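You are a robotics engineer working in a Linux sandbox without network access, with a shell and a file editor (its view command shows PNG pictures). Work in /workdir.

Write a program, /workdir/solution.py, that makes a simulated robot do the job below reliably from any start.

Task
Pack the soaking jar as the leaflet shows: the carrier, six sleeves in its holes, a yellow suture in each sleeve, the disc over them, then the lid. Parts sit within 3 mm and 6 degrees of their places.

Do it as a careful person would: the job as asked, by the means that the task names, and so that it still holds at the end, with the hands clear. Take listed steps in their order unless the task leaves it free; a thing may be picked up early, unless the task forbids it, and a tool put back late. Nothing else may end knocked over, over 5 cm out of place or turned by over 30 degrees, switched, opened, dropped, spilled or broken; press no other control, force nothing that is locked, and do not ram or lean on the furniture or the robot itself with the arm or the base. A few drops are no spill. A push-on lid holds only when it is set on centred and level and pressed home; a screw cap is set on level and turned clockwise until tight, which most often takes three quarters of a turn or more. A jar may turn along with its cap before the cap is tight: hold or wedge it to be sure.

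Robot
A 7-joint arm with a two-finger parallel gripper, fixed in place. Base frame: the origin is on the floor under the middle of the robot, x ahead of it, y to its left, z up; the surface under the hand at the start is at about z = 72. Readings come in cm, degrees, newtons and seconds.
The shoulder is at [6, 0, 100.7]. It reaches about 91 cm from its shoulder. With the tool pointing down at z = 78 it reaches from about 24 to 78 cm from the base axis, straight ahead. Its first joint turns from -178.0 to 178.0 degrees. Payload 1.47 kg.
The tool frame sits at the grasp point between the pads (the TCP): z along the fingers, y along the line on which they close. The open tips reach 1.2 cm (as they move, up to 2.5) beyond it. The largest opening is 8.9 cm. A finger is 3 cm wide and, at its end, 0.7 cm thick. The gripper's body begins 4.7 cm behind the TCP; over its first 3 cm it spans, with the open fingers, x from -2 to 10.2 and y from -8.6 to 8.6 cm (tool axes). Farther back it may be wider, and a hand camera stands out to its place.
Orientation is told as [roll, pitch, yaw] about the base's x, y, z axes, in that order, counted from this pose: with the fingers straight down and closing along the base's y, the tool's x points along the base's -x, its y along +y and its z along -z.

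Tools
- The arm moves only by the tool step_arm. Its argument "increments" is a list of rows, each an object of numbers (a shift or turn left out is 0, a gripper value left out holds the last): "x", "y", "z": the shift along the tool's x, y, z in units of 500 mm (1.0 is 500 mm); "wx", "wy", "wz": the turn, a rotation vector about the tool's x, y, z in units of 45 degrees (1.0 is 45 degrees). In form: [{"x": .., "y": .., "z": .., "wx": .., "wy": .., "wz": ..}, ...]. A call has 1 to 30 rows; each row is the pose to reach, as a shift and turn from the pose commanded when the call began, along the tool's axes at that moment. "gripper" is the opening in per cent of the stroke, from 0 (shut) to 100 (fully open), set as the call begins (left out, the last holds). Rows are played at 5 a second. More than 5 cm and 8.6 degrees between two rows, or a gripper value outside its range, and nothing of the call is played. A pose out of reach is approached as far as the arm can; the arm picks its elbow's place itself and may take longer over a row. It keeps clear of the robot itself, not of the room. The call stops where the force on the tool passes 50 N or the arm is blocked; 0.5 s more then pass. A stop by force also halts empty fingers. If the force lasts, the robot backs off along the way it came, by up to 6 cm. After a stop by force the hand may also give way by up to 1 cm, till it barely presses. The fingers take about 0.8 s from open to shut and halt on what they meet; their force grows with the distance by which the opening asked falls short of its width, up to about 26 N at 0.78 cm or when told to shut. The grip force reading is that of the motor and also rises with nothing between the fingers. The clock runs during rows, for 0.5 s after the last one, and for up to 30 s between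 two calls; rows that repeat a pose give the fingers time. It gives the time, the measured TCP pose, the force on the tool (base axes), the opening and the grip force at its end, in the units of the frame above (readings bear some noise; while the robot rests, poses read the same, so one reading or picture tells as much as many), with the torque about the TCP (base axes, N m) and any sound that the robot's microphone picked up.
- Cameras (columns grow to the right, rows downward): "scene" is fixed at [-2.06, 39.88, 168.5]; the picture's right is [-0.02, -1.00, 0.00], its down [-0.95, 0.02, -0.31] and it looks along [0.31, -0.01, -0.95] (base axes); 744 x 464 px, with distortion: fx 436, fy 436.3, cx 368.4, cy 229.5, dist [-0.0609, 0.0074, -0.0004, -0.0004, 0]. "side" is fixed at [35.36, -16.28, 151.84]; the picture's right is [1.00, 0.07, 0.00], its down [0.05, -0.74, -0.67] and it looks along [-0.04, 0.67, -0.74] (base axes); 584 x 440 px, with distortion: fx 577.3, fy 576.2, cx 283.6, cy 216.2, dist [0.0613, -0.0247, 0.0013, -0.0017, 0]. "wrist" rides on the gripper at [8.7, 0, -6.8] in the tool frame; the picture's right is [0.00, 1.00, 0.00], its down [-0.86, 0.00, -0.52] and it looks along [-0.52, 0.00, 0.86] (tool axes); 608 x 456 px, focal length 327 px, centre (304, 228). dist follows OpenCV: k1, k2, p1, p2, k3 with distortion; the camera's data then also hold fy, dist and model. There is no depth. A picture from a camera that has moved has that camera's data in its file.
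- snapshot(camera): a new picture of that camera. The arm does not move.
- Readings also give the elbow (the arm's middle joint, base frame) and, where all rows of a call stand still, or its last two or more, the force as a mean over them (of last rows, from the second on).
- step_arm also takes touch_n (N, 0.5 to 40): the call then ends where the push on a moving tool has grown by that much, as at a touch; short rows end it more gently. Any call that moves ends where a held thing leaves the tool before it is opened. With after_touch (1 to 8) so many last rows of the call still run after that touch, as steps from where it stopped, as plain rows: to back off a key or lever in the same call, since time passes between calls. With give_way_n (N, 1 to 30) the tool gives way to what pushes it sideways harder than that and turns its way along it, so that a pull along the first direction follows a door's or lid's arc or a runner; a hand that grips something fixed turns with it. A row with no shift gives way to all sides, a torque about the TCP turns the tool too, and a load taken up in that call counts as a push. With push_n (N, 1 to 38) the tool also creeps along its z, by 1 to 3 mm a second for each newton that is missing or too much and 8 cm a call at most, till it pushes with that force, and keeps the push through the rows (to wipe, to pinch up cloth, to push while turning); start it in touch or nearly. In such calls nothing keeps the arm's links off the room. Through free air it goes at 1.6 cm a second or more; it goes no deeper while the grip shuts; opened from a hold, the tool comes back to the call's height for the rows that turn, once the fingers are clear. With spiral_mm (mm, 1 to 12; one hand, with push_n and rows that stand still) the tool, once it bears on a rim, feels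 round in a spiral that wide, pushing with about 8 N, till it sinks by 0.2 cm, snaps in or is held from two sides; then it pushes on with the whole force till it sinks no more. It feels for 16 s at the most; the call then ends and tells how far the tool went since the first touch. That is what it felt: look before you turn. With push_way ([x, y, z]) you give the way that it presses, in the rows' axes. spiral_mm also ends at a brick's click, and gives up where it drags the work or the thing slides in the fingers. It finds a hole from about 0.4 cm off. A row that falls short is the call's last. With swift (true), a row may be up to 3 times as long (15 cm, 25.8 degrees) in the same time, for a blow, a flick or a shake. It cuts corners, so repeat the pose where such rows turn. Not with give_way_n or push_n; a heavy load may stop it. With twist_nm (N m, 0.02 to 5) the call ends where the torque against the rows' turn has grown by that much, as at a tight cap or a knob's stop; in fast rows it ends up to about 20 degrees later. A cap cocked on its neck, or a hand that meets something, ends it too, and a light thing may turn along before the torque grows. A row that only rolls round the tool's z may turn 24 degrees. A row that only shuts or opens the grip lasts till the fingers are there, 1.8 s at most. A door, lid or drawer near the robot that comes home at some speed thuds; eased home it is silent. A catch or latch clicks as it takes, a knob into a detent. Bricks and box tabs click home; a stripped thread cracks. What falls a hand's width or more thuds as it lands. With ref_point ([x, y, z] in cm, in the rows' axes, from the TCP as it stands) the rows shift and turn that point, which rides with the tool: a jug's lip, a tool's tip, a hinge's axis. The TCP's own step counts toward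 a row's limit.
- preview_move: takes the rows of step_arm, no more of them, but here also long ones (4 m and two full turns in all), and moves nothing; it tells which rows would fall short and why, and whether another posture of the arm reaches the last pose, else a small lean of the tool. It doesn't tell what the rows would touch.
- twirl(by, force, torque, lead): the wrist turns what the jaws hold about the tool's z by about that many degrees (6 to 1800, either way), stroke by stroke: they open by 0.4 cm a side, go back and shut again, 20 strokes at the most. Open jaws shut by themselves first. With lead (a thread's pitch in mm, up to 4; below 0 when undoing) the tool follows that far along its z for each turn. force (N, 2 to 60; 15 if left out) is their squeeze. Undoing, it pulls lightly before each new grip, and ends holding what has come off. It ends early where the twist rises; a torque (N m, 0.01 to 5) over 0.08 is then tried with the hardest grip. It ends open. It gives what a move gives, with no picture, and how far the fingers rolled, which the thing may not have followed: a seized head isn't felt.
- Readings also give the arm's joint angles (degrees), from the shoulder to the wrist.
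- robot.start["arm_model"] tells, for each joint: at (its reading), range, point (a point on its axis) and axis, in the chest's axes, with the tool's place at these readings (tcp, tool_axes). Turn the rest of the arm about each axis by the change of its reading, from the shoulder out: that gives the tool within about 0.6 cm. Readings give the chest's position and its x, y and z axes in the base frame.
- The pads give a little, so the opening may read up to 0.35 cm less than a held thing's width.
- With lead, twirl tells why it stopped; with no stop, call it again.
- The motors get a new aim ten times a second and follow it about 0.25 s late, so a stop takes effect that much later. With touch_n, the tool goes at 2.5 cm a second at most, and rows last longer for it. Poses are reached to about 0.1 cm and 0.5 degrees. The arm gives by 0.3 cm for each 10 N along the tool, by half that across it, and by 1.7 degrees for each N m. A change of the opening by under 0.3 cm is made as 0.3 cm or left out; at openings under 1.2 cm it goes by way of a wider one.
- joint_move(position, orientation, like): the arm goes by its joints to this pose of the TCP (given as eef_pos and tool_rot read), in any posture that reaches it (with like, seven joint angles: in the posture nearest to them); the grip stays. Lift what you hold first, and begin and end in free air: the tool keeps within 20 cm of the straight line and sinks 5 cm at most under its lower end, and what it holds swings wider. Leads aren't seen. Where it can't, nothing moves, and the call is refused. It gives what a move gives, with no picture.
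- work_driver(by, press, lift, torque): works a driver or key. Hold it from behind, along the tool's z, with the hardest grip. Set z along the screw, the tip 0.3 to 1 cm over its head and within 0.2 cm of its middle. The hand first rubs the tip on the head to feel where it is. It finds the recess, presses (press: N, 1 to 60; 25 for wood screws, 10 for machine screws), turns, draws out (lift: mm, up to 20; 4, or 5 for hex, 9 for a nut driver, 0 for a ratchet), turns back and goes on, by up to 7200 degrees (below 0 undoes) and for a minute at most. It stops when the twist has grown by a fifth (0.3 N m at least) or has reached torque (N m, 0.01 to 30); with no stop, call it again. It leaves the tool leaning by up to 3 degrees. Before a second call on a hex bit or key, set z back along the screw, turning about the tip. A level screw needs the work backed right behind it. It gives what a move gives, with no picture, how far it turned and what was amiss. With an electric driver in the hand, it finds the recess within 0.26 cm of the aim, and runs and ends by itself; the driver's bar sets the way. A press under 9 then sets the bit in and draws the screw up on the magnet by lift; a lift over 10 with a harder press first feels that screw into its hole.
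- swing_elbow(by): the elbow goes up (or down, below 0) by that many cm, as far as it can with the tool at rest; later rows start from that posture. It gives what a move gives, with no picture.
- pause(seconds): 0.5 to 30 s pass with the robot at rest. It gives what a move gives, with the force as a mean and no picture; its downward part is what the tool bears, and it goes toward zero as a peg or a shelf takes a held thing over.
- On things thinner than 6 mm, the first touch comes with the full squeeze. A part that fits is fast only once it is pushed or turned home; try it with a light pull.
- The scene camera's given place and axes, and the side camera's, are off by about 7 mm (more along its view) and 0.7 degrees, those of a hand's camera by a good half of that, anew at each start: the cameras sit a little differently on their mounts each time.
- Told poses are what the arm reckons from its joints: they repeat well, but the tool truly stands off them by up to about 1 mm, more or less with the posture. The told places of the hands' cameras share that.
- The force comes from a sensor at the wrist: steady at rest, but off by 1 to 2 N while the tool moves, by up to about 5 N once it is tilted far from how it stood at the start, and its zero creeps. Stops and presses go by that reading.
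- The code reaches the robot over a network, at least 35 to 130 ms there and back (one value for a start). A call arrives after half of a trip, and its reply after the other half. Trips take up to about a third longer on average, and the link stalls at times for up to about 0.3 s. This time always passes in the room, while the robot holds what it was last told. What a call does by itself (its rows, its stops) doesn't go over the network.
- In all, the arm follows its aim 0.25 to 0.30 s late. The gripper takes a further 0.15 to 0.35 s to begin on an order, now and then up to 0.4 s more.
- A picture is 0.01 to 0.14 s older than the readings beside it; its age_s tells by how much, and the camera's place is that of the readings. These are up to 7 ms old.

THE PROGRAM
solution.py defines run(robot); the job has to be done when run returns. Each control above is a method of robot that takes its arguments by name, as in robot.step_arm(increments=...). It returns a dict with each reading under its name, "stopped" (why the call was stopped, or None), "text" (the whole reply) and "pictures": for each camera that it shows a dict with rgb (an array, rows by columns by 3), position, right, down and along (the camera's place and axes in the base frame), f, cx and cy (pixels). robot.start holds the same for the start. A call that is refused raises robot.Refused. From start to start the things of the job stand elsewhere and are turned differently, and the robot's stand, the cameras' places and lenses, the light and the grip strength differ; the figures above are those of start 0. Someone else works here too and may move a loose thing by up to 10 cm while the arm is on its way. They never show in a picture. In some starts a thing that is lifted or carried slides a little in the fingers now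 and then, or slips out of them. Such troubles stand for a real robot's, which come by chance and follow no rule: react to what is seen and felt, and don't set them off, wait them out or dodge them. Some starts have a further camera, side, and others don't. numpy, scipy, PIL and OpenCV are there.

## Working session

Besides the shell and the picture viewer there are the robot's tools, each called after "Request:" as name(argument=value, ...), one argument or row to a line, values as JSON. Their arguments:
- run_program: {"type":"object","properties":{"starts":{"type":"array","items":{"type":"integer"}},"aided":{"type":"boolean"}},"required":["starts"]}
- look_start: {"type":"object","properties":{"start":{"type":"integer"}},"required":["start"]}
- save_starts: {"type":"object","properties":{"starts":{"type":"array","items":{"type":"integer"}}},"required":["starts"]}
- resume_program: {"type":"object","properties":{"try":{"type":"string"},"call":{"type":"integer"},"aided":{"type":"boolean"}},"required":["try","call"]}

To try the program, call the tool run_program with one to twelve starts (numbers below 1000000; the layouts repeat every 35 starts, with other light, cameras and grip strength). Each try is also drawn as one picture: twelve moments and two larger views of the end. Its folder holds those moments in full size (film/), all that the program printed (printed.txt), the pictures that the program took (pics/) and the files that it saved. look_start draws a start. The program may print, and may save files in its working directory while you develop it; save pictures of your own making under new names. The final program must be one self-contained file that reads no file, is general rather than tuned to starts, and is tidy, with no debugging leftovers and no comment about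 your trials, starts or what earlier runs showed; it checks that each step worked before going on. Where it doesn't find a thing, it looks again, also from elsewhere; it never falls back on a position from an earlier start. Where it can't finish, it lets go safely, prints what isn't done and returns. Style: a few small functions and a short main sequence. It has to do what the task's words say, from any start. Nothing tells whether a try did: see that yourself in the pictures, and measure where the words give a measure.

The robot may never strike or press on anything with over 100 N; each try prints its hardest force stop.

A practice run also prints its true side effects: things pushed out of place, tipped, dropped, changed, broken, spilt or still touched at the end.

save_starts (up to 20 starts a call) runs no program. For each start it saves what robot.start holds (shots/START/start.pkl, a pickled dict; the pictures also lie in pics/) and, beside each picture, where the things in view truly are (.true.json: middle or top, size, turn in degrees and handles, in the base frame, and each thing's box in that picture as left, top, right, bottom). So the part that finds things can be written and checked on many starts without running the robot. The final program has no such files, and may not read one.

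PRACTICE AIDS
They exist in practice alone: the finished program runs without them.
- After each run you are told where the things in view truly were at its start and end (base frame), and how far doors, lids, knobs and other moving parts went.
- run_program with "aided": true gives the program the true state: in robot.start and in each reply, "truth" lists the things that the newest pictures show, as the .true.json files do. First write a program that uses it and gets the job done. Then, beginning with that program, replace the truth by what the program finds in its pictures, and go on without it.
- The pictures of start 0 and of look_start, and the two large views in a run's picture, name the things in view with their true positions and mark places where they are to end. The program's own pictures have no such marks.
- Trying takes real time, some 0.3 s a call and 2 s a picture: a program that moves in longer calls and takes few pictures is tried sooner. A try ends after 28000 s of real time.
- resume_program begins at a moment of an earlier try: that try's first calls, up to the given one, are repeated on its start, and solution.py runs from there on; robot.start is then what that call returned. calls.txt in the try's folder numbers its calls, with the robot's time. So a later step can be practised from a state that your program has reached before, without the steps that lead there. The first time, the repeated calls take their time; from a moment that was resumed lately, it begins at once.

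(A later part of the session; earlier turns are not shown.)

Request:
run_program(
  starts=[68,69,70,71,72,73,74,75,76,77,78,79],
  aided=true,
)

```text
start 68: the program ran to its end; ended at 829 s after 417 calls; force stops 0; side effects: none; picture: runs/034_start68/film.png
truly, at the start (base frame, cm): suture carrier middle [23.7, 45.6, 77.5], turned -135.0 degrees; needle sleeve middle [4.5, 73.2, 75.5], turned -70.0 degrees; needle sleeve middle [5.5, 70.4, 75.5], turned -70.0 degrees; needle sleeve middle [6.5, 67.6, 75.5], turned -70.0 degrees; needle sleeve middle [7.5, 64.7, 75.5], turned -70.0 degrees; needle sleeve middle [8.5, 61.9, 75.5], turned -70.0 degrees; needle sleeve middle [9.5, 59.1, 75.5], turned -70.0 degrees; suture hank middle [33.3, 40.0, 75.7], turned -49.0 degrees; suture hank middle [35.3, 37.7, 75.7], turned -49.0 degrees; suture hank middle [37.2, 35.5, 75.7], turned -49.0 degrees; suture hank middle [39.2, 33.2, 75.7], turned -49.0 degrees; suture hank middle [41.2, 31.0, 75.7], turned -49.0 degrees; suture hank middle [43.1, 28.7, 75.7], turned -49.0 degrees; hold-down disc middle [24.1, 72.2, 72.8], turned -27.0 degrees; glass soaking jar middle [33.9, 57.2, 76.0], turned -44.0 degrees; domed lid middle [45.3, 49.0, 75.5], turned -49.0 degrees
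truly, at the end (base frame, cm): suture carrier middle [33.9, 57.2, 78.1], turned -59.0 degrees; needle sleeve middle [35.3, 59.7, 76.0], turned -86.0 degrees; needle sleeve middle [36.7, 57.3, 76.0], turned -127.0 degrees; needle sleeve middle [32.4, 59.7, 76.0], turned -41.0 degrees; needle sleeve middle [35.4, 54.7, 76.0], turned 143.0 degrees; needle sleeve middle [31.0, 57.1, 76.0], turned -31.0 degrees; needle sleeve middle [32.4, 54.7, 76.0], turned -152.0 degrees; suture hank middle [30.9, 57.2, 76.4], turned -9.0 degrees; suture hank middle [32.5, 54.7, 76.4], turned 2.0 degrees; suture hank middle [36.7, 57.2, 76.5], turned -161.0 degrees; suture hank middle [35.3, 59.8, 76.4], turned -92.0 degrees; suture hank middle [32.3, 59.6, 76.4], turned -65.0 degrees; suture hank middle [35.4, 54.7, 76.4], turned 148.0 degrees; hold-down disc middle [33.8, 57.2, 80.8], turned -39.0 degrees; glass soaking jar middle [33.9, 57.2, 76.0], turned -44.0 degrees; domed lid middle [33.8, 57.3, 82.7], turned -57.0 degrees
 373.0 #38 c182 EVENT not there suture <0.27 [61.74 17.92 72.6 ] -0.7>
 388.5 #39 c190 EVENT stop stopped in row 6: the held thing left the tool; the commanded pose is  [35.22, 37.93, 90.02] [-0.3, 0.4, 0.6]
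 388.5 #39 c190 EVENT slip suture [35.1  37.85 82.46]
The suture slipped out of the fingers.
 408.2 #41 c201 EVENT not there suture <0.42 [34.89 38.42 72.6 ] 0.3>
 588.6 #58 c288 EVENT not there suture <0.28 [61.71 17.93 72.6 ] -0.1>
 596.6 #58 c290 EVENT travel False 21.00 [11.33 -5.67 -0.98]
 618.1 #64 c303 EVENT not there suture <0.30 [61.69 17.93 72.6 ] 0.2>
real 1116 s, 84 pictures

start 69: the program ran to its end; ended at 739 s after 377 calls; force stops 0; side effects: none; picture: runs/034_start69/film.png
truly, at the start (base frame, cm): suture carrier middle [24.1, 48.9, 77.5], turned -82.0 degrees; needle sleeve middle [4.7, 70.8, 75.5], turned -56.0 degrees; needle sleeve middle [6.4, 68.3, 75.5], turned -56.0 degrees; needle sleeve middle [8.1, 65.9, 75.5], turned -56.0 degrees; needle sleeve middle [9.8, 63.4, 75.5], turned -56.0 degrees; needle sleeve middle [11.4, 60.9, 75.5], turned -56.0 degrees; needle sleeve middle [13.1, 58.4, 75.5], turned -56.0 degrees; suture hank middle [36.7, 43.1, 75.7], turned -46.0 degrees; suture hank middle [38.8, 41.0, 75.7], turned -46.0 degrees; suture hank middle [40.9, 38.8, 75.7], turned -46.0 degrees; suture hank middle [43.0, 36.7, 75.7], turned -46.0 degrees; suture hank middle [45.0, 34.5, 75.7], turned -46.0 degrees; suture hank middle [47.1, 32.4, 75.7], turned -46.0 degrees; hold-down disc middle [18.0, 76.0, 72.8], turned -62.0 degrees; glass soaking jar middle [32.2, 68.7, 76.0], turned 163.0 degrees; domed lid middle [40.3, 54.6, 75.5], turned 43.0 degrees
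truly, at the end (base frame, cm): suture carrier middle [32.3, 68.6, 78.1], turned -144.0 degrees; needle sleeve middle [31.9, 71.5, 76.0], turned -78.0 degrees; needle sleeve middle [34.6, 70.3, 76.0], turned -116.0 degrees; needle sleeve middle [32.6, 65.7, 76.0], turned -74.0 degrees; needle sleeve middle [29.6, 69.7, 76.0], turned 13.0 degrees; needle sleeve middle [34.9, 67.4, 76.0], turned -121.0 degrees; needle sleeve middle [30.0, 66.9, 76.0], turned -119.0 degrees; suture hank middle [29.6, 69.8, 76.5], turned -24.0 degrees; suture hank middle [32.0, 71.5, 76.4], turned -42.0 degrees; suture hank middle [34.6, 70.2, 76.4], turned -91.0 degrees; suture hank middle [34.9, 67.4, 76.4], turned -102.0 degrees; suture hank middle [32.6, 65.7, 76.5], turned -20.0 degrees; suture hank middle [29.9, 66.8, 76.4], turned -74.0 degrees; hold-down disc middle [32.3, 68.6, 80.8], turned -78.0 degrees; glass soaking jar middle [32.3, 68.7, 76.0], turned 163.0 degrees; domed lid middle [32.3, 68.8, 82.7], turned 40.0 degrees
 358.2 #35 c176 EVENT stop stopped in row 5: the held thing left the tool; the commanded pose is  [38.9, 41.1, 87.36] [-0.6, 0.0, -0.2]
 358.2 #35 c176 EVENT slip suture [38.73 40.9  79.74]
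The suture slipped out of the fingers.
 383.5 #38 c190 EVENT slid suture [ 0.47 -0.    0.  ]
 608.4 #55 c300 EVENT not there disc <0.77 [18.03 75.9  72.  ] -2.0>
real 1007 s, 69 pictures

start 70: the program ran to its end; ended at 732 s after 359 calls; force stops 0; side effects: none; picture: runs/034_start70/film.png
truly, at the start (base frame, cm): suture carrier middle [28.2, 44.8, 77.5], turned -58.0 degrees; needle sleeve middle [8.3, 59.2, 75.5], turned -44.0 degrees; needle sleeve middle [10.4, 57.1, 75.5], turned -44.0 degrees; needle sleeve middle [12.6, 55.1, 75.5], turned -44.0 degrees; needle sleeve middle [14.8, 53.0, 75.5], turned -44.0 degrees; needle sleeve middle [16.9, 50.9, 75.5], turned -44.0 degrees; needle sleeve middle [19.1, 48.8, 75.5], turned -44.0 degrees; suture hank middle [31.7, 33.2, 75.7], turned -45.0 degrees; suture hank middle [38.0, 26.8, 75.7], turned -45.0 degrees; suture hank middle [40.1, 24.7, 75.7], turned -45.0 degrees; suture hank middle [42.2, 22.6, 75.7], turned -45.0 degrees; hold-down disc middle [34.5, 67.2, 72.8], turned -73.0 degrees; glass soaking jar middle [42.6, 54.7, 76.0], turned 119.0 degrees; domed lid middle [52.0, 30.4, 75.5], turned -34.0 degrees; hank block middle [37.0, 27.8, 73.4], turned -45.0 degrees; suture packet middle [60.7, 12.6, 72.8], turned 46.0 degrees
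truly, at the end (base frame, cm): suture carrier middle [42.7, 54.7, 78.1], turned -139.0 degrees; needle sleeve middle [43.3, 51.9, 76.0], turned 153.0 degrees; needle sleeve middle [40.6, 52.8, 76.0], turned -115.0 degrees; needle sleeve middle [45.5, 53.7, 76.0], turned -117.0 degrees; needle sleeve middle [42.2, 57.6, 76.0], turned 19.0 degrees; needle sleeve middle [40.0, 55.7, 76.0], turned -12.0 degrees; needle sleeve middle [44.9, 56.6, 76.0], turned -8.0 degrees; suture hank middle [40.6, 52.8, 76.4], turned -141.0 degrees; suture hank middle [45.5, 53.7, 76.4], turned 32.0 degrees; hold-down disc middle [42.8, 54.7, 80.8], turned -84.0 degrees; glass soaking jar middle [42.7, 54.7, 76.0], turned 120.0 degrees; domed lid middle [42.8, 54.8, 82.7], turned -52.0 degrees; hank block middle [37.0, 27.8, 73.4], turned -45.0 degrees; leaflet middle [59.1, 71.2, 85.3], turned -53.0 degrees; sleeve block middle [13.8, 53.9, 73.4], turned -44.0 degrees
truly, parts that move: white mailer left inner wall turns from 90 (shut) to 0 (open) degrees: 0 at the start, 0 to 0 on the way, 0 at the end; white mailer left wall top turns from 90 (shut) to 0 (open) degrees: 0 at the start, 0 to 0 on the way, 0 at the end; white mailer left front ear turns from 90 (shut) to 0 (open) degrees: -0 at the start, -0 to -0 on the way, -0 at the end
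 477.3 #44 c227 EVENT not there suture <0.40 [58.11 12.53 72.6 ] 0.5>
real 1050 s, 63 pictures

start 71: the program ran to its end; ended at 634 s after 311 calls; force stops 0; side effects: none; picture: runs/034_start71/film.png
truly, at the start (base frame, cm): suture carrier middle [53.9, 48.4, 77.5], turned -40.0 degrees; needle sleeve middle [16.6, 68.7, 75.5], turned -55.0 degrees; needle sleeve middle [18.4, 66.2, 75.5], turned -55.0 degrees; needle sleeve middle [20.1, 63.8, 75.5], turned -55.0 degrees; needle sleeve middle [21.8, 61.3, 75.5], turned -55.0 degrees; needle sleeve middle [23.5, 58.9, 75.5], turned -55.0 degrees; needle sleeve middle [25.3, 56.4, 75.5], turned -55.0 degrees; suture hank middle [42.6, 35.4, 75.7], turned -20.0 degrees; suture hank middle [45.4, 34.4, 75.7], turned -20.0 degrees; suture hank middle [48.2, 33.4, 75.7], turned -20.0 degrees; suture hank middle [51.0, 32.3, 75.7], turned -20.0 degrees; suture hank middle [53.8, 31.3, 75.7], turned -20.0 degrees; suture hank middle [56.6, 30.2, 75.7], turned -20.0 degrees; hold-down disc middle [32.7, 73.2, 72.8], turned 114.0 degrees; glass soaking jar middle [45.1, 59.4, 76.0], turned -154.0 degrees; domed lid middle [69.0, 37.2, 75.5], turned 161.0 degrees
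truly, at the end (base frame, cm): suture carrier middle [45.1, 59.4, 78.1], turned -27.0 degrees; needle sleeve middle [42.5, 60.7, 76.0], turned -6.0 degrees; needle sleeve middle [45.2, 56.5, 76.0], turned -65.0 degrees; needle sleeve middle [42.7, 57.8, 76.0], turned -146.0 degrees; needle sleeve middle [45.0, 62.2, 76.0], turned 40.0 degrees; needle sleeve middle [47.5, 60.9, 76.0], turned -50.0 degrees; needle sleeve middle [47.7, 58.0, 76.0], turned -173.0 degrees; suture hank middle [42.6, 57.8, 76.4], turned -90.0 degrees; suture hank middle [42.5, 60.7, 76.5], turned 102.0 degrees; suture hank middle [47.7, 58.0, 76.4], turned -24.0 degrees; suture hank middle [47.6, 60.8, 76.4], turned -50.0 degrees; suture hank middle [45.0, 62.2, 76.4], turned -5.0 degrees; suture hank middle [45.2, 56.5, 76.5], turned 18.0 degrees; hold-down disc middle [45.2, 59.3, 80.8], turned 101.0 degrees; glass soaking jar middle [45.1, 59.4, 76.0], turned -154.0 degrees; domed lid middle [45.1, 59.5, 82.7], turned -173.0 degrees
real 875 s, 60 pictures

start 72: the program ran to its end; ended at 697 s after 349 calls; force stops 0; side effects: none; picture: runs/034_start72/film.png
truly, at the start (base frame, cm): suture carrier middle [29.5, 41.1, 77.5], turned -173.0 degrees; needle sleeve middle [9.6, 59.1, 75.5], turned -42.0 degrees; needle sleeve middle [11.8, 57.1, 75.5], turned -42.0 degrees; needle sleeve middle [14.0, 55.1, 75.5], turned -42.0 degrees; needle sleeve middle [16.2, 53.0, 75.5], turned -42.0 degrees; needle sleeve middle [18.4, 51.0, 75.5], turned -42.0 degrees; needle sleeve middle [20.6, 49.0, 75.5], turned -42.0 degrees; suture hank middle [38.3, 32.3, 75.7], turned -51.0 degrees; suture hank middle [40.1, 29.9, 75.7], turned -51.0 degrees; suture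 hank middle [42.0, 27.6, 75.7], turned -51.0 degrees; suture hank middle [43.9, 25.2, 75.7], turned -51.0 degrees; suture hank middle [45.8, 22.9, 75.7], turned -51.0 degrees; suture hank middle [47.7, 20.6, 75.7], turned -51.0 degrees; hold-down disc middle [18.0, 66.5, 72.8], turned -108.0 degrees; glass soaking jar middle [45.2, 52.7, 76.0], turned 56.0 degrees; domed lid middle [58.8, 29.2, 75.5], turned -72.0 degrees
truly, at the end (base frame, cm): suture carrier middle [45.2, 52.8, 78.1], turned 86.0 degrees; needle sleeve middle [45.4, 55.7, 76.0], turned -83.0 degrees; needle sleeve middle [45.1, 49.9, 76.0], turned 136.0 degrees; needle sleeve middle [42.8, 54.4, 76.0], turned 60.0 degrees; needle sleeve middle [47.9, 54.0, 76.0], turned -29.0 degrees; needle sleeve middle [47.6, 51.1, 76.0], turned -161.0 degrees; needle sleeve middle [42.6, 51.5, 76.0], turned 18.0 degrees; suture hank middle [45.5, 55.6, 76.4], turned -137.0 degrees; suture hank middle [45.1, 49.9, 76.4], turned 91.0 degrees; suture hank middle [47.9, 54.0, 76.4], turned -165.0 degrees; suture hank middle [47.7, 51.1, 76.4], turned 159.0 degrees; suture hank middle [42.9, 54.4, 76.4], turned -51.0 degrees; suture hank middle [42.7, 51.5, 76.4], turned 18.0 degrees; hold-down disc middle [45.3, 52.8, 80.8], turned -149.0 degrees; glass soaking jar middle [45.2, 52.7, 76.0], turned 56.0 degrees; domed lid middle [45.3, 52.8, 82.7], turned -77.0 degrees
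 646.8 #58 c319 EVENT not there lid <0.86 [58.79 29.16 72.  ] -0.5>
real 974 s, 66 pictures

start 73: the program ran to its end; ended at 784 s after 393 calls; force stops 0; side effects: none; picture: runs/034_start73/film.png
truly, at the start (base frame, cm): suture carrier middle [21.7, 43.5, 77.5], turned -46.0 degrees; needle sleeve middle [-0.8, 56.8, 75.5], turned -38.0 degrees; needle sleeve middle [1.6, 54.9, 75.5], turned -38.0 degrees; needle sleeve middle [3.9, 53.1, 75.5], turned -38.0 degrees; suture hank middle [33.6, 22.5, 75.7], turned -45.0 degrees; suture hank middle [35.8, 20.4, 75.7], turned -45.0 degrees; hold-down disc middle [11.9, 64.5, 72.8], turned -1.0 degrees; glass soaking jar middle [30.3, 57.8, 76.0], turned 76.0 degrees; domed lid middle [42.6, 47.1, 75.5], turned 153.0 degrees; hank block middle [30.5, 25.6, 73.4], turned -45.0 degrees; suture packet middle [53.6, 12.6, 72.8], turned 46.0 degrees; swab packet middle [62.8, 21.8, 72.8], turned 43.0 degrees
truly, at the end (base frame, cm): suture carrier middle [30.4, 57.8, 78.1], turned -148.0 degrees; needle sleeve middle [33.0, 56.4, 76.0], turned -81.0 degrees; needle sleeve middle [27.8, 59.2, 76.0], turned 94.0 degrees; hold-down disc middle [30.4, 57.7, 80.8], turned -47.0 degrees; glass soaking jar middle [30.3, 57.8, 76.0], turned 76.0 degrees; domed lid middle [30.4, 57.9, 82.7], turned 137.0 degrees; leaflet middle [52.5, 71.2, 85.3], turned -33.0 degrees; sleeve block middle [2.8, 53.9, 73.4], turned -39.0 degrees; hank block middle [30.4, 25.6, 73.4], turned -45.0 degrees
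truly, parts that move: white mailer left inner wall turns from 90 (shut) to 0 (open) degrees: 0 at the start, 0 to 0 on the way, 0 at the end; white mailer left wall top turns from 90 (shut) to 0 (open) degrees: 0 at the start, 0 to 0 on the way, 0 at the end; white mailer left back ear turns from 90 (shut) to 0 (open) degrees: 0 at the start, 0 to 0 on the way, 0 at the end; white mailer left outer wall turns from 90 (shut) to 0 (open) degrees: -0 at the start, -0 to -0 on the way, -0 at the end; white mailer left lid wing turns from 90 (shut) to 0 (open) degrees: 0 at the start, 0 to 0 on the way, 0 at the end; white mailer left front ear turns from 90 (shut) to 0 (open) degrees: -0 at the start, -0 to -0 on the way, -0 at the end
 706.9 #59 c339 EVENT slid lid [ 0.58 -0.47 -0.21]
 770.3 #61 c385 EVENT slid lid [-0.52  0.55  0.23]
real 1066 s, 63 pictures

start 74: the program ran to its end; ended at 677 s after 347 calls; force stops 0; side effects: none; picture: runs/034_start74/film.png
truly, at the start (base frame, cm): suture carrier middle [22.2, 53.2, 77.5], turned 25.0 degrees; needle sleeve middle [0.9, 74.6, 75.5], turned -57.0 degrees; needle sleeve middle [2.6, 72.1, 75.5], turned -57.0 degrees; needle sleeve middle [4.2, 69.6, 75.5], turned -57.0 degrees; needle sleeve middle [5.8, 67.0, 75.5], turned -57.0 degrees; needle sleeve middle [7.4, 64.5, 75.5], turned -57.0 degrees; needle sleeve middle [9.1, 62.0, 75.5], turned -57.0 degrees; suture hank middle [30.9, 42.0, 75.7], turned -47.0 degrees; suture hank middle [32.9, 39.8, 75.7], turned -47.0 degrees; suture hank middle [34.9, 37.6, 75.7], turned -47.0 degrees; suture hank middle [37.0, 35.4, 75.7], turned -47.0 degrees; suture hank middle [39.0, 33.2, 75.7], turned -47.0 degrees; suture hank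 middle [41.0, 31.0, 75.7], turned -47.0 degrees; hold-down disc middle [15.6, 75.9, 72.8], turned 71.0 degrees; glass soaking jar middle [35.6, 60.7, 76.0], turned -67.0 degrees; domed lid middle [48.4, 48.2, 75.5], turned -147.0 degrees
truly, at the end (base frame, cm): suture carrier middle [35.6, 60.6, 78.1], turned -10.0 degrees; needle sleeve middle [33.7, 58.4, 76.0], turned -127.0 degrees; needle sleeve middle [32.8, 61.2, 76.0], turned 40.0 degrees; needle sleeve middle [38.5, 60.1, 76.0], turned -89.0 degrees; needle sleeve middle [36.6, 57.9, 76.0], turned 147.0 degrees; needle sleeve middle [37.5, 62.8, 76.0], turned -33.0 degrees; needle sleeve middle [34.7, 63.4, 76.0], turned -66.0 degrees; suture hank middle [34.7, 63.4, 76.4], turned -75.0 degrees; suture hank middle [38.4, 60.1, 76.4], turned -171.0 degrees; suture hank middle [37.4, 62.9, 76.4], turned -5.0 degrees; suture hank middle [36.6, 57.9, 76.5], turned 127.0 degrees; suture hank middle [33.7, 58.5, 76.4], turned -128.0 degrees; suture hank middle [32.8, 61.1, 76.5], turned 144.0 degrees; hold-down disc middle [35.6, 60.7, 80.8], turned 52.0 degrees; glass soaking jar middle [35.6, 60.7, 76.0], turned -67.0 degrees; domed lid middle [35.7, 60.7, 82.7], turned -146.0 degrees
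  88.0 #14 c41 EVENT stop stopped in row 5: the held thing left the tool; the commanded pose is  [22.27, 53.21, 91.67] [0.2, 0.0, 0.1]
  88.0 #14 c41 EVENT slip carrier [22.34 53.09 80.33]
The carrier slipped out of the fingers.
 508.4 #49 c259 EVENT stop stopped in row 5: the held thing left the tool; the commanded pose is  [36.78, 35.65, 87.29] [-0.2, -0.6, 0.1]
 508.4 #49 c259 EVENT slip suture [37.02 35.45 79.71]
The suture slipped out of the fingers.
 534.7 #52 c273 EVENT slid suture [0.44 0.   0.  ]
real 947 s, 64 pictures

start 75: the program ran to its end; ended at 676 s after 339 calls; force stops 0; side effects: none; picture: runs/034_start75/film.png
truly, at the start (base frame, cm): suture carrier middle [22.5, 46.1, 77.5], turned -93.0 degrees; needle sleeve middle [1.9, 61.9, 75.5], turned -29.0 degrees; needle sleeve middle [4.5, 60.4, 75.5], turned -29.0 degrees; needle sleeve middle [7.1, 58.9, 75.5], turned -29.0 degrees; needle sleeve middle [9.7, 57.5, 75.5], turned -29.0 degrees; needle sleeve middle [12.3, 56.0, 75.5], turned -29.0 degrees; needle sleeve middle [14.9, 54.5, 75.5], turned -29.0 degrees; suture hank middle [28.3, 36.8, 75.7], turned -41.0 degrees; suture hank middle [30.6, 34.9, 75.7], turned -41.0 degrees; suture hank middle [32.9, 32.9, 75.7], turned -41.0 degrees; suture hank middle [35.1, 30.9, 75.7], turned -41.0 degrees; suture hank middle [37.4, 29.0, 75.7], turned -41.0 degrees; suture hank middle [39.7, 27.0, 75.7], turned -41.0 degrees; hold-down disc middle [18.4, 74.8, 72.8], turned -10.0 degrees; glass soaking jar middle [32.5, 57.8, 76.0], turned -39.0 degrees; domed lid middle [44.8, 43.4, 75.5], turned -119.0 degrees
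truly, at the end (base frame, cm): suture carrier middle [32.5, 57.8, 78.1], turned 178.0 degrees; needle sleeve middle [31.1, 60.4, 76.0], turned -71.0 degrees; needle sleeve middle [35.4, 57.7, 76.0], turned -164.0 degrees; needle sleeve middle [31.0, 55.3, 76.0], turned 111.0 degrees; needle sleeve middle [34.0, 60.2, 76.0], turned -27.0 degrees; needle sleeve middle [29.6, 57.8, 76.0], turned -14.0 degrees; needle sleeve middle [33.9, 55.2, 76.0], turned 151.0 degrees; suture hank middle [34.0, 60.2, 76.4], turned -140.0 degrees; suture hank middle [31.1, 60.4, 76.4], turned -107.0 degrees; suture hank middle [29.7, 57.9, 76.4], turned -41.0 degrees; suture hank middle [31.0, 55.3, 76.4], turned -7.0 degrees; suture hank middle [33.9, 55.3, 76.5], turned -12.0 degrees; suture hank middle [35.4, 57.7, 76.4], turned 39.0 degrees; hold-down disc middle [32.5, 57.8, 80.8], turned -25.0 degrees; glass soaking jar middle [32.5, 57.8, 76.0], turned -38.0 degrees; domed lid middle [32.5, 57.8, 82.7], turned -136.0 degrees
real 939 s, 61 pictures

start 76: the program ran to its end; ended at 711 s after 345 calls; force stops 0; side effects: none; picture: runs/034_start76/film.png
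truly, at the start (base frame, cm): suture carrier middle [20.0, 43.6, 77.5], turned -73.0 degrees; needle sleeve middle [-2.0, 58.0, 75.5], turned -37.0 degrees; needle sleeve middle [0.4, 56.2, 75.5], turned -37.0 degrees; needle sleeve middle [2.8, 54.4, 75.5], turned -37.0 degrees; needle sleeve middle [5.2, 52.6, 75.5], turned -37.0 degrees; needle sleeve middle [7.6, 50.8, 75.5], turned -37.0 degrees; needle sleeve middle [10.0, 49.0, 75.5], turned -37.0 degrees; suture hank middle [29.8, 38.2, 75.7], turned -71.0 degrees; suture hank middle [30.8, 35.4, 75.7], turned -71.0 degrees; suture hank middle [31.7, 32.5, 75.7], turned -71.0 degrees; suture hank middle [32.7, 29.7, 75.7], turned -71.0 degrees; suture hank middle [33.7, 26.9, 75.7], turned -71.0 degrees; suture hank middle [34.7, 24.0, 75.7], turned -71.0 degrees; hold-down disc middle [21.4, 68.0, 72.8], turned 11.0 degrees; glass soaking jar middle [32.4, 53.4, 76.0], turned -3.0 degrees; domed lid middle [48.5, 37.3, 75.5], turned 93.0 degrees
truly, at the end (base frame, cm): suture carrier middle [32.4, 53.4, 78.1], turned -166.0 degrees; needle sleeve middle [34.4, 51.3, 76.0], turned 166.0 degrees; needle sleeve middle [31.6, 50.6, 76.0], turned 130.0 degrees; needle sleeve middle [35.2, 54.1, 76.0], turned -57.0 degrees; needle sleeve middle [30.4, 55.5, 76.0], turned 43.0 degrees; needle sleeve middle [33.2, 56.2, 76.0], turned 11.0 degrees; needle sleeve middle [29.6, 52.7, 76.0], turned -10.0 degrees; suture hank middle [33.2, 56.2, 76.4], turned -171.0 degrees; suture hank middle [30.4, 55.6, 76.4], turned -137.0 degrees; suture hank middle [29.7, 52.8, 76.4], turned -71.0 degrees; suture hank middle [31.7, 50.6, 76.4], turned 38.0 degrees; suture hank middle [35.2, 54.1, 76.4], turned 128.0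 degrees; hold-down disc middle [32.4, 53.4, 80.8], turned 17.0 degrees; glass soaking jar middle [32.4, 53.4, 76.0], turned -3.0 degrees; domed lid middle [32.4, 53.5, 82.7], turned 81.0 degrees; hank block middle [32.3, 31.4, 73.4], turned -71.0 degrees
real 1006 s, 61 pictures

start 77: the program ran to its end; ended at 675 s after 349 calls; force stops 0; side effects: none; picture: runs/034_start77/film.png
truly, at the start (base frame, cm): suture carrier middle [31.2, 47.2, 77.5], turned -49.0 degrees; needle sleeve middle [7.5, 62.0, 75.5], turned -46.0 degrees; needle sleeve middle [9.6, 59.8, 75.5], turned -46.0 degrees; needle sleeve middle [11.7, 57.7, 75.5], turned -46.0 degrees; needle sleeve middle [13.8, 55.5, 75.5], turned -46.0 degrees; needle sleeve middle [15.8, 53.4, 75.5], turned -46.0 degrees; needle sleeve middle [17.9, 51.2, 75.5], turned -46.0 degrees; suture hank middle [36.5, 35.2, 75.7], turned -37.0 degrees; suture hank middle [38.9, 33.4, 75.7], turned -37.0 degrees; suture hank middle [41.3, 31.6, 75.7], turned -37.0 degrees; suture hank middle [43.7, 29.8, 75.7], turned -37.0 degrees; suture hank middle [46.1, 27.9, 75.7], turned -37.0 degrees; suture hank middle [48.4, 26.1, 75.7], turned -37.0 degrees; hold-down disc middle [27.3, 67.2, 72.8], turned 70.0 degrees; glass soaking jar middle [43.7, 60.8, 76.0], turned -42.0 degrees; domed lid middle [55.7, 45.5, 75.5], turned -39.0 degrees
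truly, at the end (base frame, cm): suture carrier middle [43.6, 61.0, 78.1], turned -93.0 degrees; needle sleeve middle [46.1, 62.3, 76.0], turned -115.0 degrees; needle sleeve middle [40.9, 59.7, 76.0], turned -115.0 degrees; needle sleeve middle [43.7, 63.9, 76.0], turned -25.0 degrees; needle sleeve middle [46.0, 59.4, 76.0], turned -161.0 degrees; needle sleeve middle [41.1, 62.6, 76.0], turned 15.0 degrees; needle sleeve middle [43.4, 58.1, 76.0], turned -70.0 degrees; suture hank middle [43.7, 63.9, 76.4], turned -96.0 degrees; suture hank middle [46.0, 59.4, 76.4], turned -165.0 degrees; suture hank middle [41.1, 62.5, 76.5], turned 115.0 degrees; suture hank middle [46.1, 62.3, 76.4], turned -144.0 degrees; suture hank middle [43.5, 58.1, 76.4], turned -35.0 degrees; hold-down disc middle [43.5, 61.0, 80.8], turned 25.0 degrees; glass soaking jar middle [43.5, 60.9, 76.0], turned -43.0 degrees; domed lid middle [43.5, 61.1, 82.7], turned -23.0 degrees; leaflet middle [55.1, 79.8, 85.3], turned -54.0 degrees
 428.3 #42 c215 EVENT slid suture [ 0.41 -0.    0.  ]
 570.8 #53 c287 EVENT not there disc <0.73 [27.34 67.24 72.  ] 9.9>
real 978 s, 66 pictures

start 78: the program ran to its end; ended at 674 s after 353 calls; force stops 0; side effects: none; picture: runs/034_start78/film.png
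truly, at the start (base frame, cm): suture carrier middle [17.3, 50.3, 77.5], turned -50.0 degrees; needle sleeve middle [-0.9, 69.2, 75.5], turned -50.0 degrees; needle sleeve middle [1.1, 66.9, 75.5], turned -50.0 degrees; needle sleeve middle [3.0, 64.6, 75.5], turned -50.0 degrees; needle sleeve middle [4.9, 62.3, 75.5], turned -50.0 degrees; needle sleeve middle [6.9, 60.0, 75.5], turned -50.0 degrees; needle sleeve middle [8.8, 57.7, 75.5], turned -50.0 degrees; suture hank middle [24.1, 42.8, 75.7], turned -40.0 degrees; suture hank middle [26.5, 40.9, 75.7], turned -40.0 degrees; suture hank middle [28.8, 39.0, 75.7], turned -40.0 degrees; suture hank middle [31.1, 37.1, 75.7], turned -40.0 degrees; suture hank middle [33.4, 35.2, 75.7], turned -40.0 degrees; suture hank middle [35.7, 33.3, 75.7], turned -40.0 degrees; hold-down disc middle [14.1, 69.5, 72.8], turned 90.0 degrees; glass soaking jar middle [30.1, 64.2, 76.0], turned 153.0 degrees; domed lid middle [42.5, 52.8, 75.5], turned -168.0 degrees
truly, at the end (base frame, cm): suture carrier middle [30.2, 64.3, 78.1], turned -119.0 degrees; needle sleeve middle [28.6, 66.8, 76.0], turned -52.0 degrees; needle sleeve middle [27.2, 64.2, 76.0], turned -6.0 degrees; needle sleeve middle [31.6, 61.8, 76.0], turned 174.0 degrees; needle sleeve middle [28.7, 61.7, 76.0], turned -142.0 degrees; needle sleeve middle [33.0, 64.3, 76.0], turned -50.0 degrees; needle sleeve middle [31.6, 66.8, 76.0], turned -1.0 degrees; suture hank middle [28.7, 61.7, 76.4], turned -132.0 degrees; suture hank middle [31.6, 66.8, 76.4], turned -131.0 degrees; suture hank middle [31.6, 61.7, 76.4], turned 129.0 degrees; suture hank middle [27.2, 64.2, 76.4], turned 167.0 degrees; suture hank middle [28.7, 66.8, 76.4], turned 7.0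 degrees; suture hank middle [33.0, 64.3, 76.4], turned 176.0 degrees; hold-down disc middle [30.1, 64.3, 80.8], turned 76.0 degrees; glass soaking jar middle [30.1, 64.2, 76.0], turned 153.0 degrees; domed lid middle [30.2, 64.3, 82.7], turned -169.0 degrees
real 982 s, 62 pictures

start 79: the program ran to its end; ended at 608 s after 313 calls; force stops 0; side effects: none; picture: runs/034_start79/film.png
truly, at the start (base frame, cm): suture carrier middle [30.8, 42.1, 77.5], turned -131.0 degrees; needle sleeve middle [11.7, 58.7, 75.5], turned -27.0 degrees; needle sleeve middle [14.4, 57.4, 75.5], turned -27.0 degrees; needle sleeve middle [17.1, 56.0, 75.5], turned -27.0 degrees; needle sleeve middle [19.7, 54.7, 75.5], turned -27.0 degrees; needle sleeve middle [22.4, 53.3, 75.5], turned -27.0 degrees; needle sleeve middle [25.1, 52.0, 75.5], turned -27.0 degrees; suture hank middle [40.4, 32.6, 75.7], turned -34.0 degrees; suture hank middle [42.9, 30.9, 75.7], turned -34.0 degrees; suture hank middle [45.4, 29.2, 75.7], turned -34.0 degrees; suture hank middle [47.9, 27.5, 75.7], turned -34.0 degrees; suture hank middle [50.3, 25.8, 75.7], turned -34.0 degrees; suture hank middle [52.8, 24.1, 75.7], turned -34.0 degrees; hold-down disc middle [47.9, 59.3, 72.8], turned 85.0 degrees; glass soaking jar middle [21.1, 73.3, 76.0], turned -136.0 degrees; domed lid middle [54.1, 45.8, 75.5], turned -116.0 degrees
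truly, at the end (base frame, cm): suture carrier middle [21.0, 73.3, 78.1], turned 167.0 degrees; needle sleeve middle [21.9, 70.5, 76.0], turned -36.0 degrees; needle sleeve middle [23.0, 75.4, 76.0], turned -34.0 degrees; needle sleeve middle [19.0, 71.1, 76.0], turned -81.0 degrees; needle sleeve middle [18.2, 73.9, 76.0], turned 55.0 degrees; needle sleeve middle [23.8, 72.6, 76.0], turned -36.0 degrees; needle sleeve middle [20.2, 76.1, 76.0], turned 10.0 degrees; suture hank middle [23.0, 75.3, 76.4], turned -91.0 degrees; suture hank middle [23.9, 72.7, 76.5], turned -19.0 degrees; suture hank middle [20.2, 76.1, 76.5], turned -14.0 degrees; suture hank middle [18.2, 73.9, 76.4], turned 16.0 degrees; suture hank middle [21.9, 70.5, 76.5], turned 88.0 degrees; suture hank middle [19.0, 71.2, 76.5], turned -54.0 degrees; hold-down disc middle [21.0, 73.3, 80.8], turned 109.0 degrees; glass soaking jar middle [21.1, 73.3, 76.0], turned -136.0 degrees; domed lid middle [21.1, 73.4, 82.7], turned -82.0 degrees
real 856 s, 60 pictures
```

```bash
cd /workdir && python3 dev/chk.py '034*'; wc -l dev/core.py; ls runs | tail -15
```

```text
034_start68 c-j 0.00 d-j 0.10 d-c 0.10 l-j 0.14 [(78.1, 0), (80.8, 0), (82.7, 0)] (6, 76.0, 76.0, 0) (6, 76.4, 76.5, 1) meas [0.24, 0.03]
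034_start69 c-j 0.10 d-j 0.10 d-c 0.00 l-j 0.10 [(78.1, 0), (80.8, 0), (82.7, 0)] (6, 76.0, 76.0, 1) (6, 76.4, 76.5, 2) meas [0.35, 0.14, 0.1]
034_start70 c-j 0.00 d-j 0.10 d-c 0.10 l-j 0.14 [(78.1, 0), (80.8, 0), (82.7, 0)] (6, 76.0, 76.0, 1) (6, 76.4, 76.5, 2) meas [0.28, 0.17, 0.12]
034_start71 c-j 0.00 d-j 0.14 d-c 0.14 l-j 0.10 [(78.1, 0), (80.8, 0), (82.7, 0)] (6, 76.0, 76.0, 1) (6, 76.4, 76.5, 2) meas [0.03]
034_start72 c-j 0.10 d-j 0.14 d-c 0.10 l-j 0.14 [(78.1, 0), (80.8, 0), (82.7, 0)] (6, 76.0, 76.0, 0) (6, 76.4, 76.4, 2) meas [0.21, 0.1]
034_start73 c-j 0.10 d-j 0.14 d-c 0.10 l-j 0.14 [(78.1, 0), (80.8, 0), (82.7, 0)] (6, 76.0, 76.0, 1) (6, 76.4, 76.5, 3) meas [0.14, 0.08]
034_start74 c-j 0.10 d-j 0.00 d-c 0.10 l-j 0.10 [(78.1, 0), (80.8, 0), (82.7, 0)] (6, 76.0, 76.0, 1) (6, 76.4, 76.5, 1) meas [0.05]
034_start75 c-j 0.00 d-j 0.00 d-c 0.00 l-j 0.00 [(78.1, 0), (80.8, 0), (82.7, 0)] (6, 76.0, 76.0, 1) (6, 76.4, 76.5, 1) meas [0.22, 0.03]
034_start76 c-j 0.00 d-j 0.00 d-c 0.00 l-j 0.10 [(78.1, 0), (80.8, 0), (82.7, 0)] (6, 76.0, 76.0, 0) (6, 76.4, 76.4, 2) meas [0.14, 0.06]
034_start77 c-j 0.14 d-j 0.10 d-c 0.10 l-j 0.20 [(78.1, 0), (80.8, 0), (82.7, 0)] (6, 76.0, 76.0, 0) (6, 76.4, 76.5, 2) meas [0.28, 0.07]
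034_start78 c-j 0.14 d-j 0.10 d-c 0.10 l-j 0.14 [(78.1, 0), (80.8, 0), (82.7, 0)] (6, 76.0, 76.0, 0) (6, 76.4, 76.4, 2) meas [0.25, 0.19, 0.1]
034_start79 c-j 0.10 d-j 0.10 d-c 0.00 l-j 0.10 [(78.1, 0), (80.8, 0), (82.7, 0)] (6, 76.0, 76.0, 1) (6, 76.4, 76.5, 2) meas [0.05]
854 dev/core.py
032_start62
033_start23
033_start28
034_start68
034_start69
034_start70
034_start71
034_start72
034_start73
034_start74
034_start75
034_start76
034_start77
034_start78
034_start79
```

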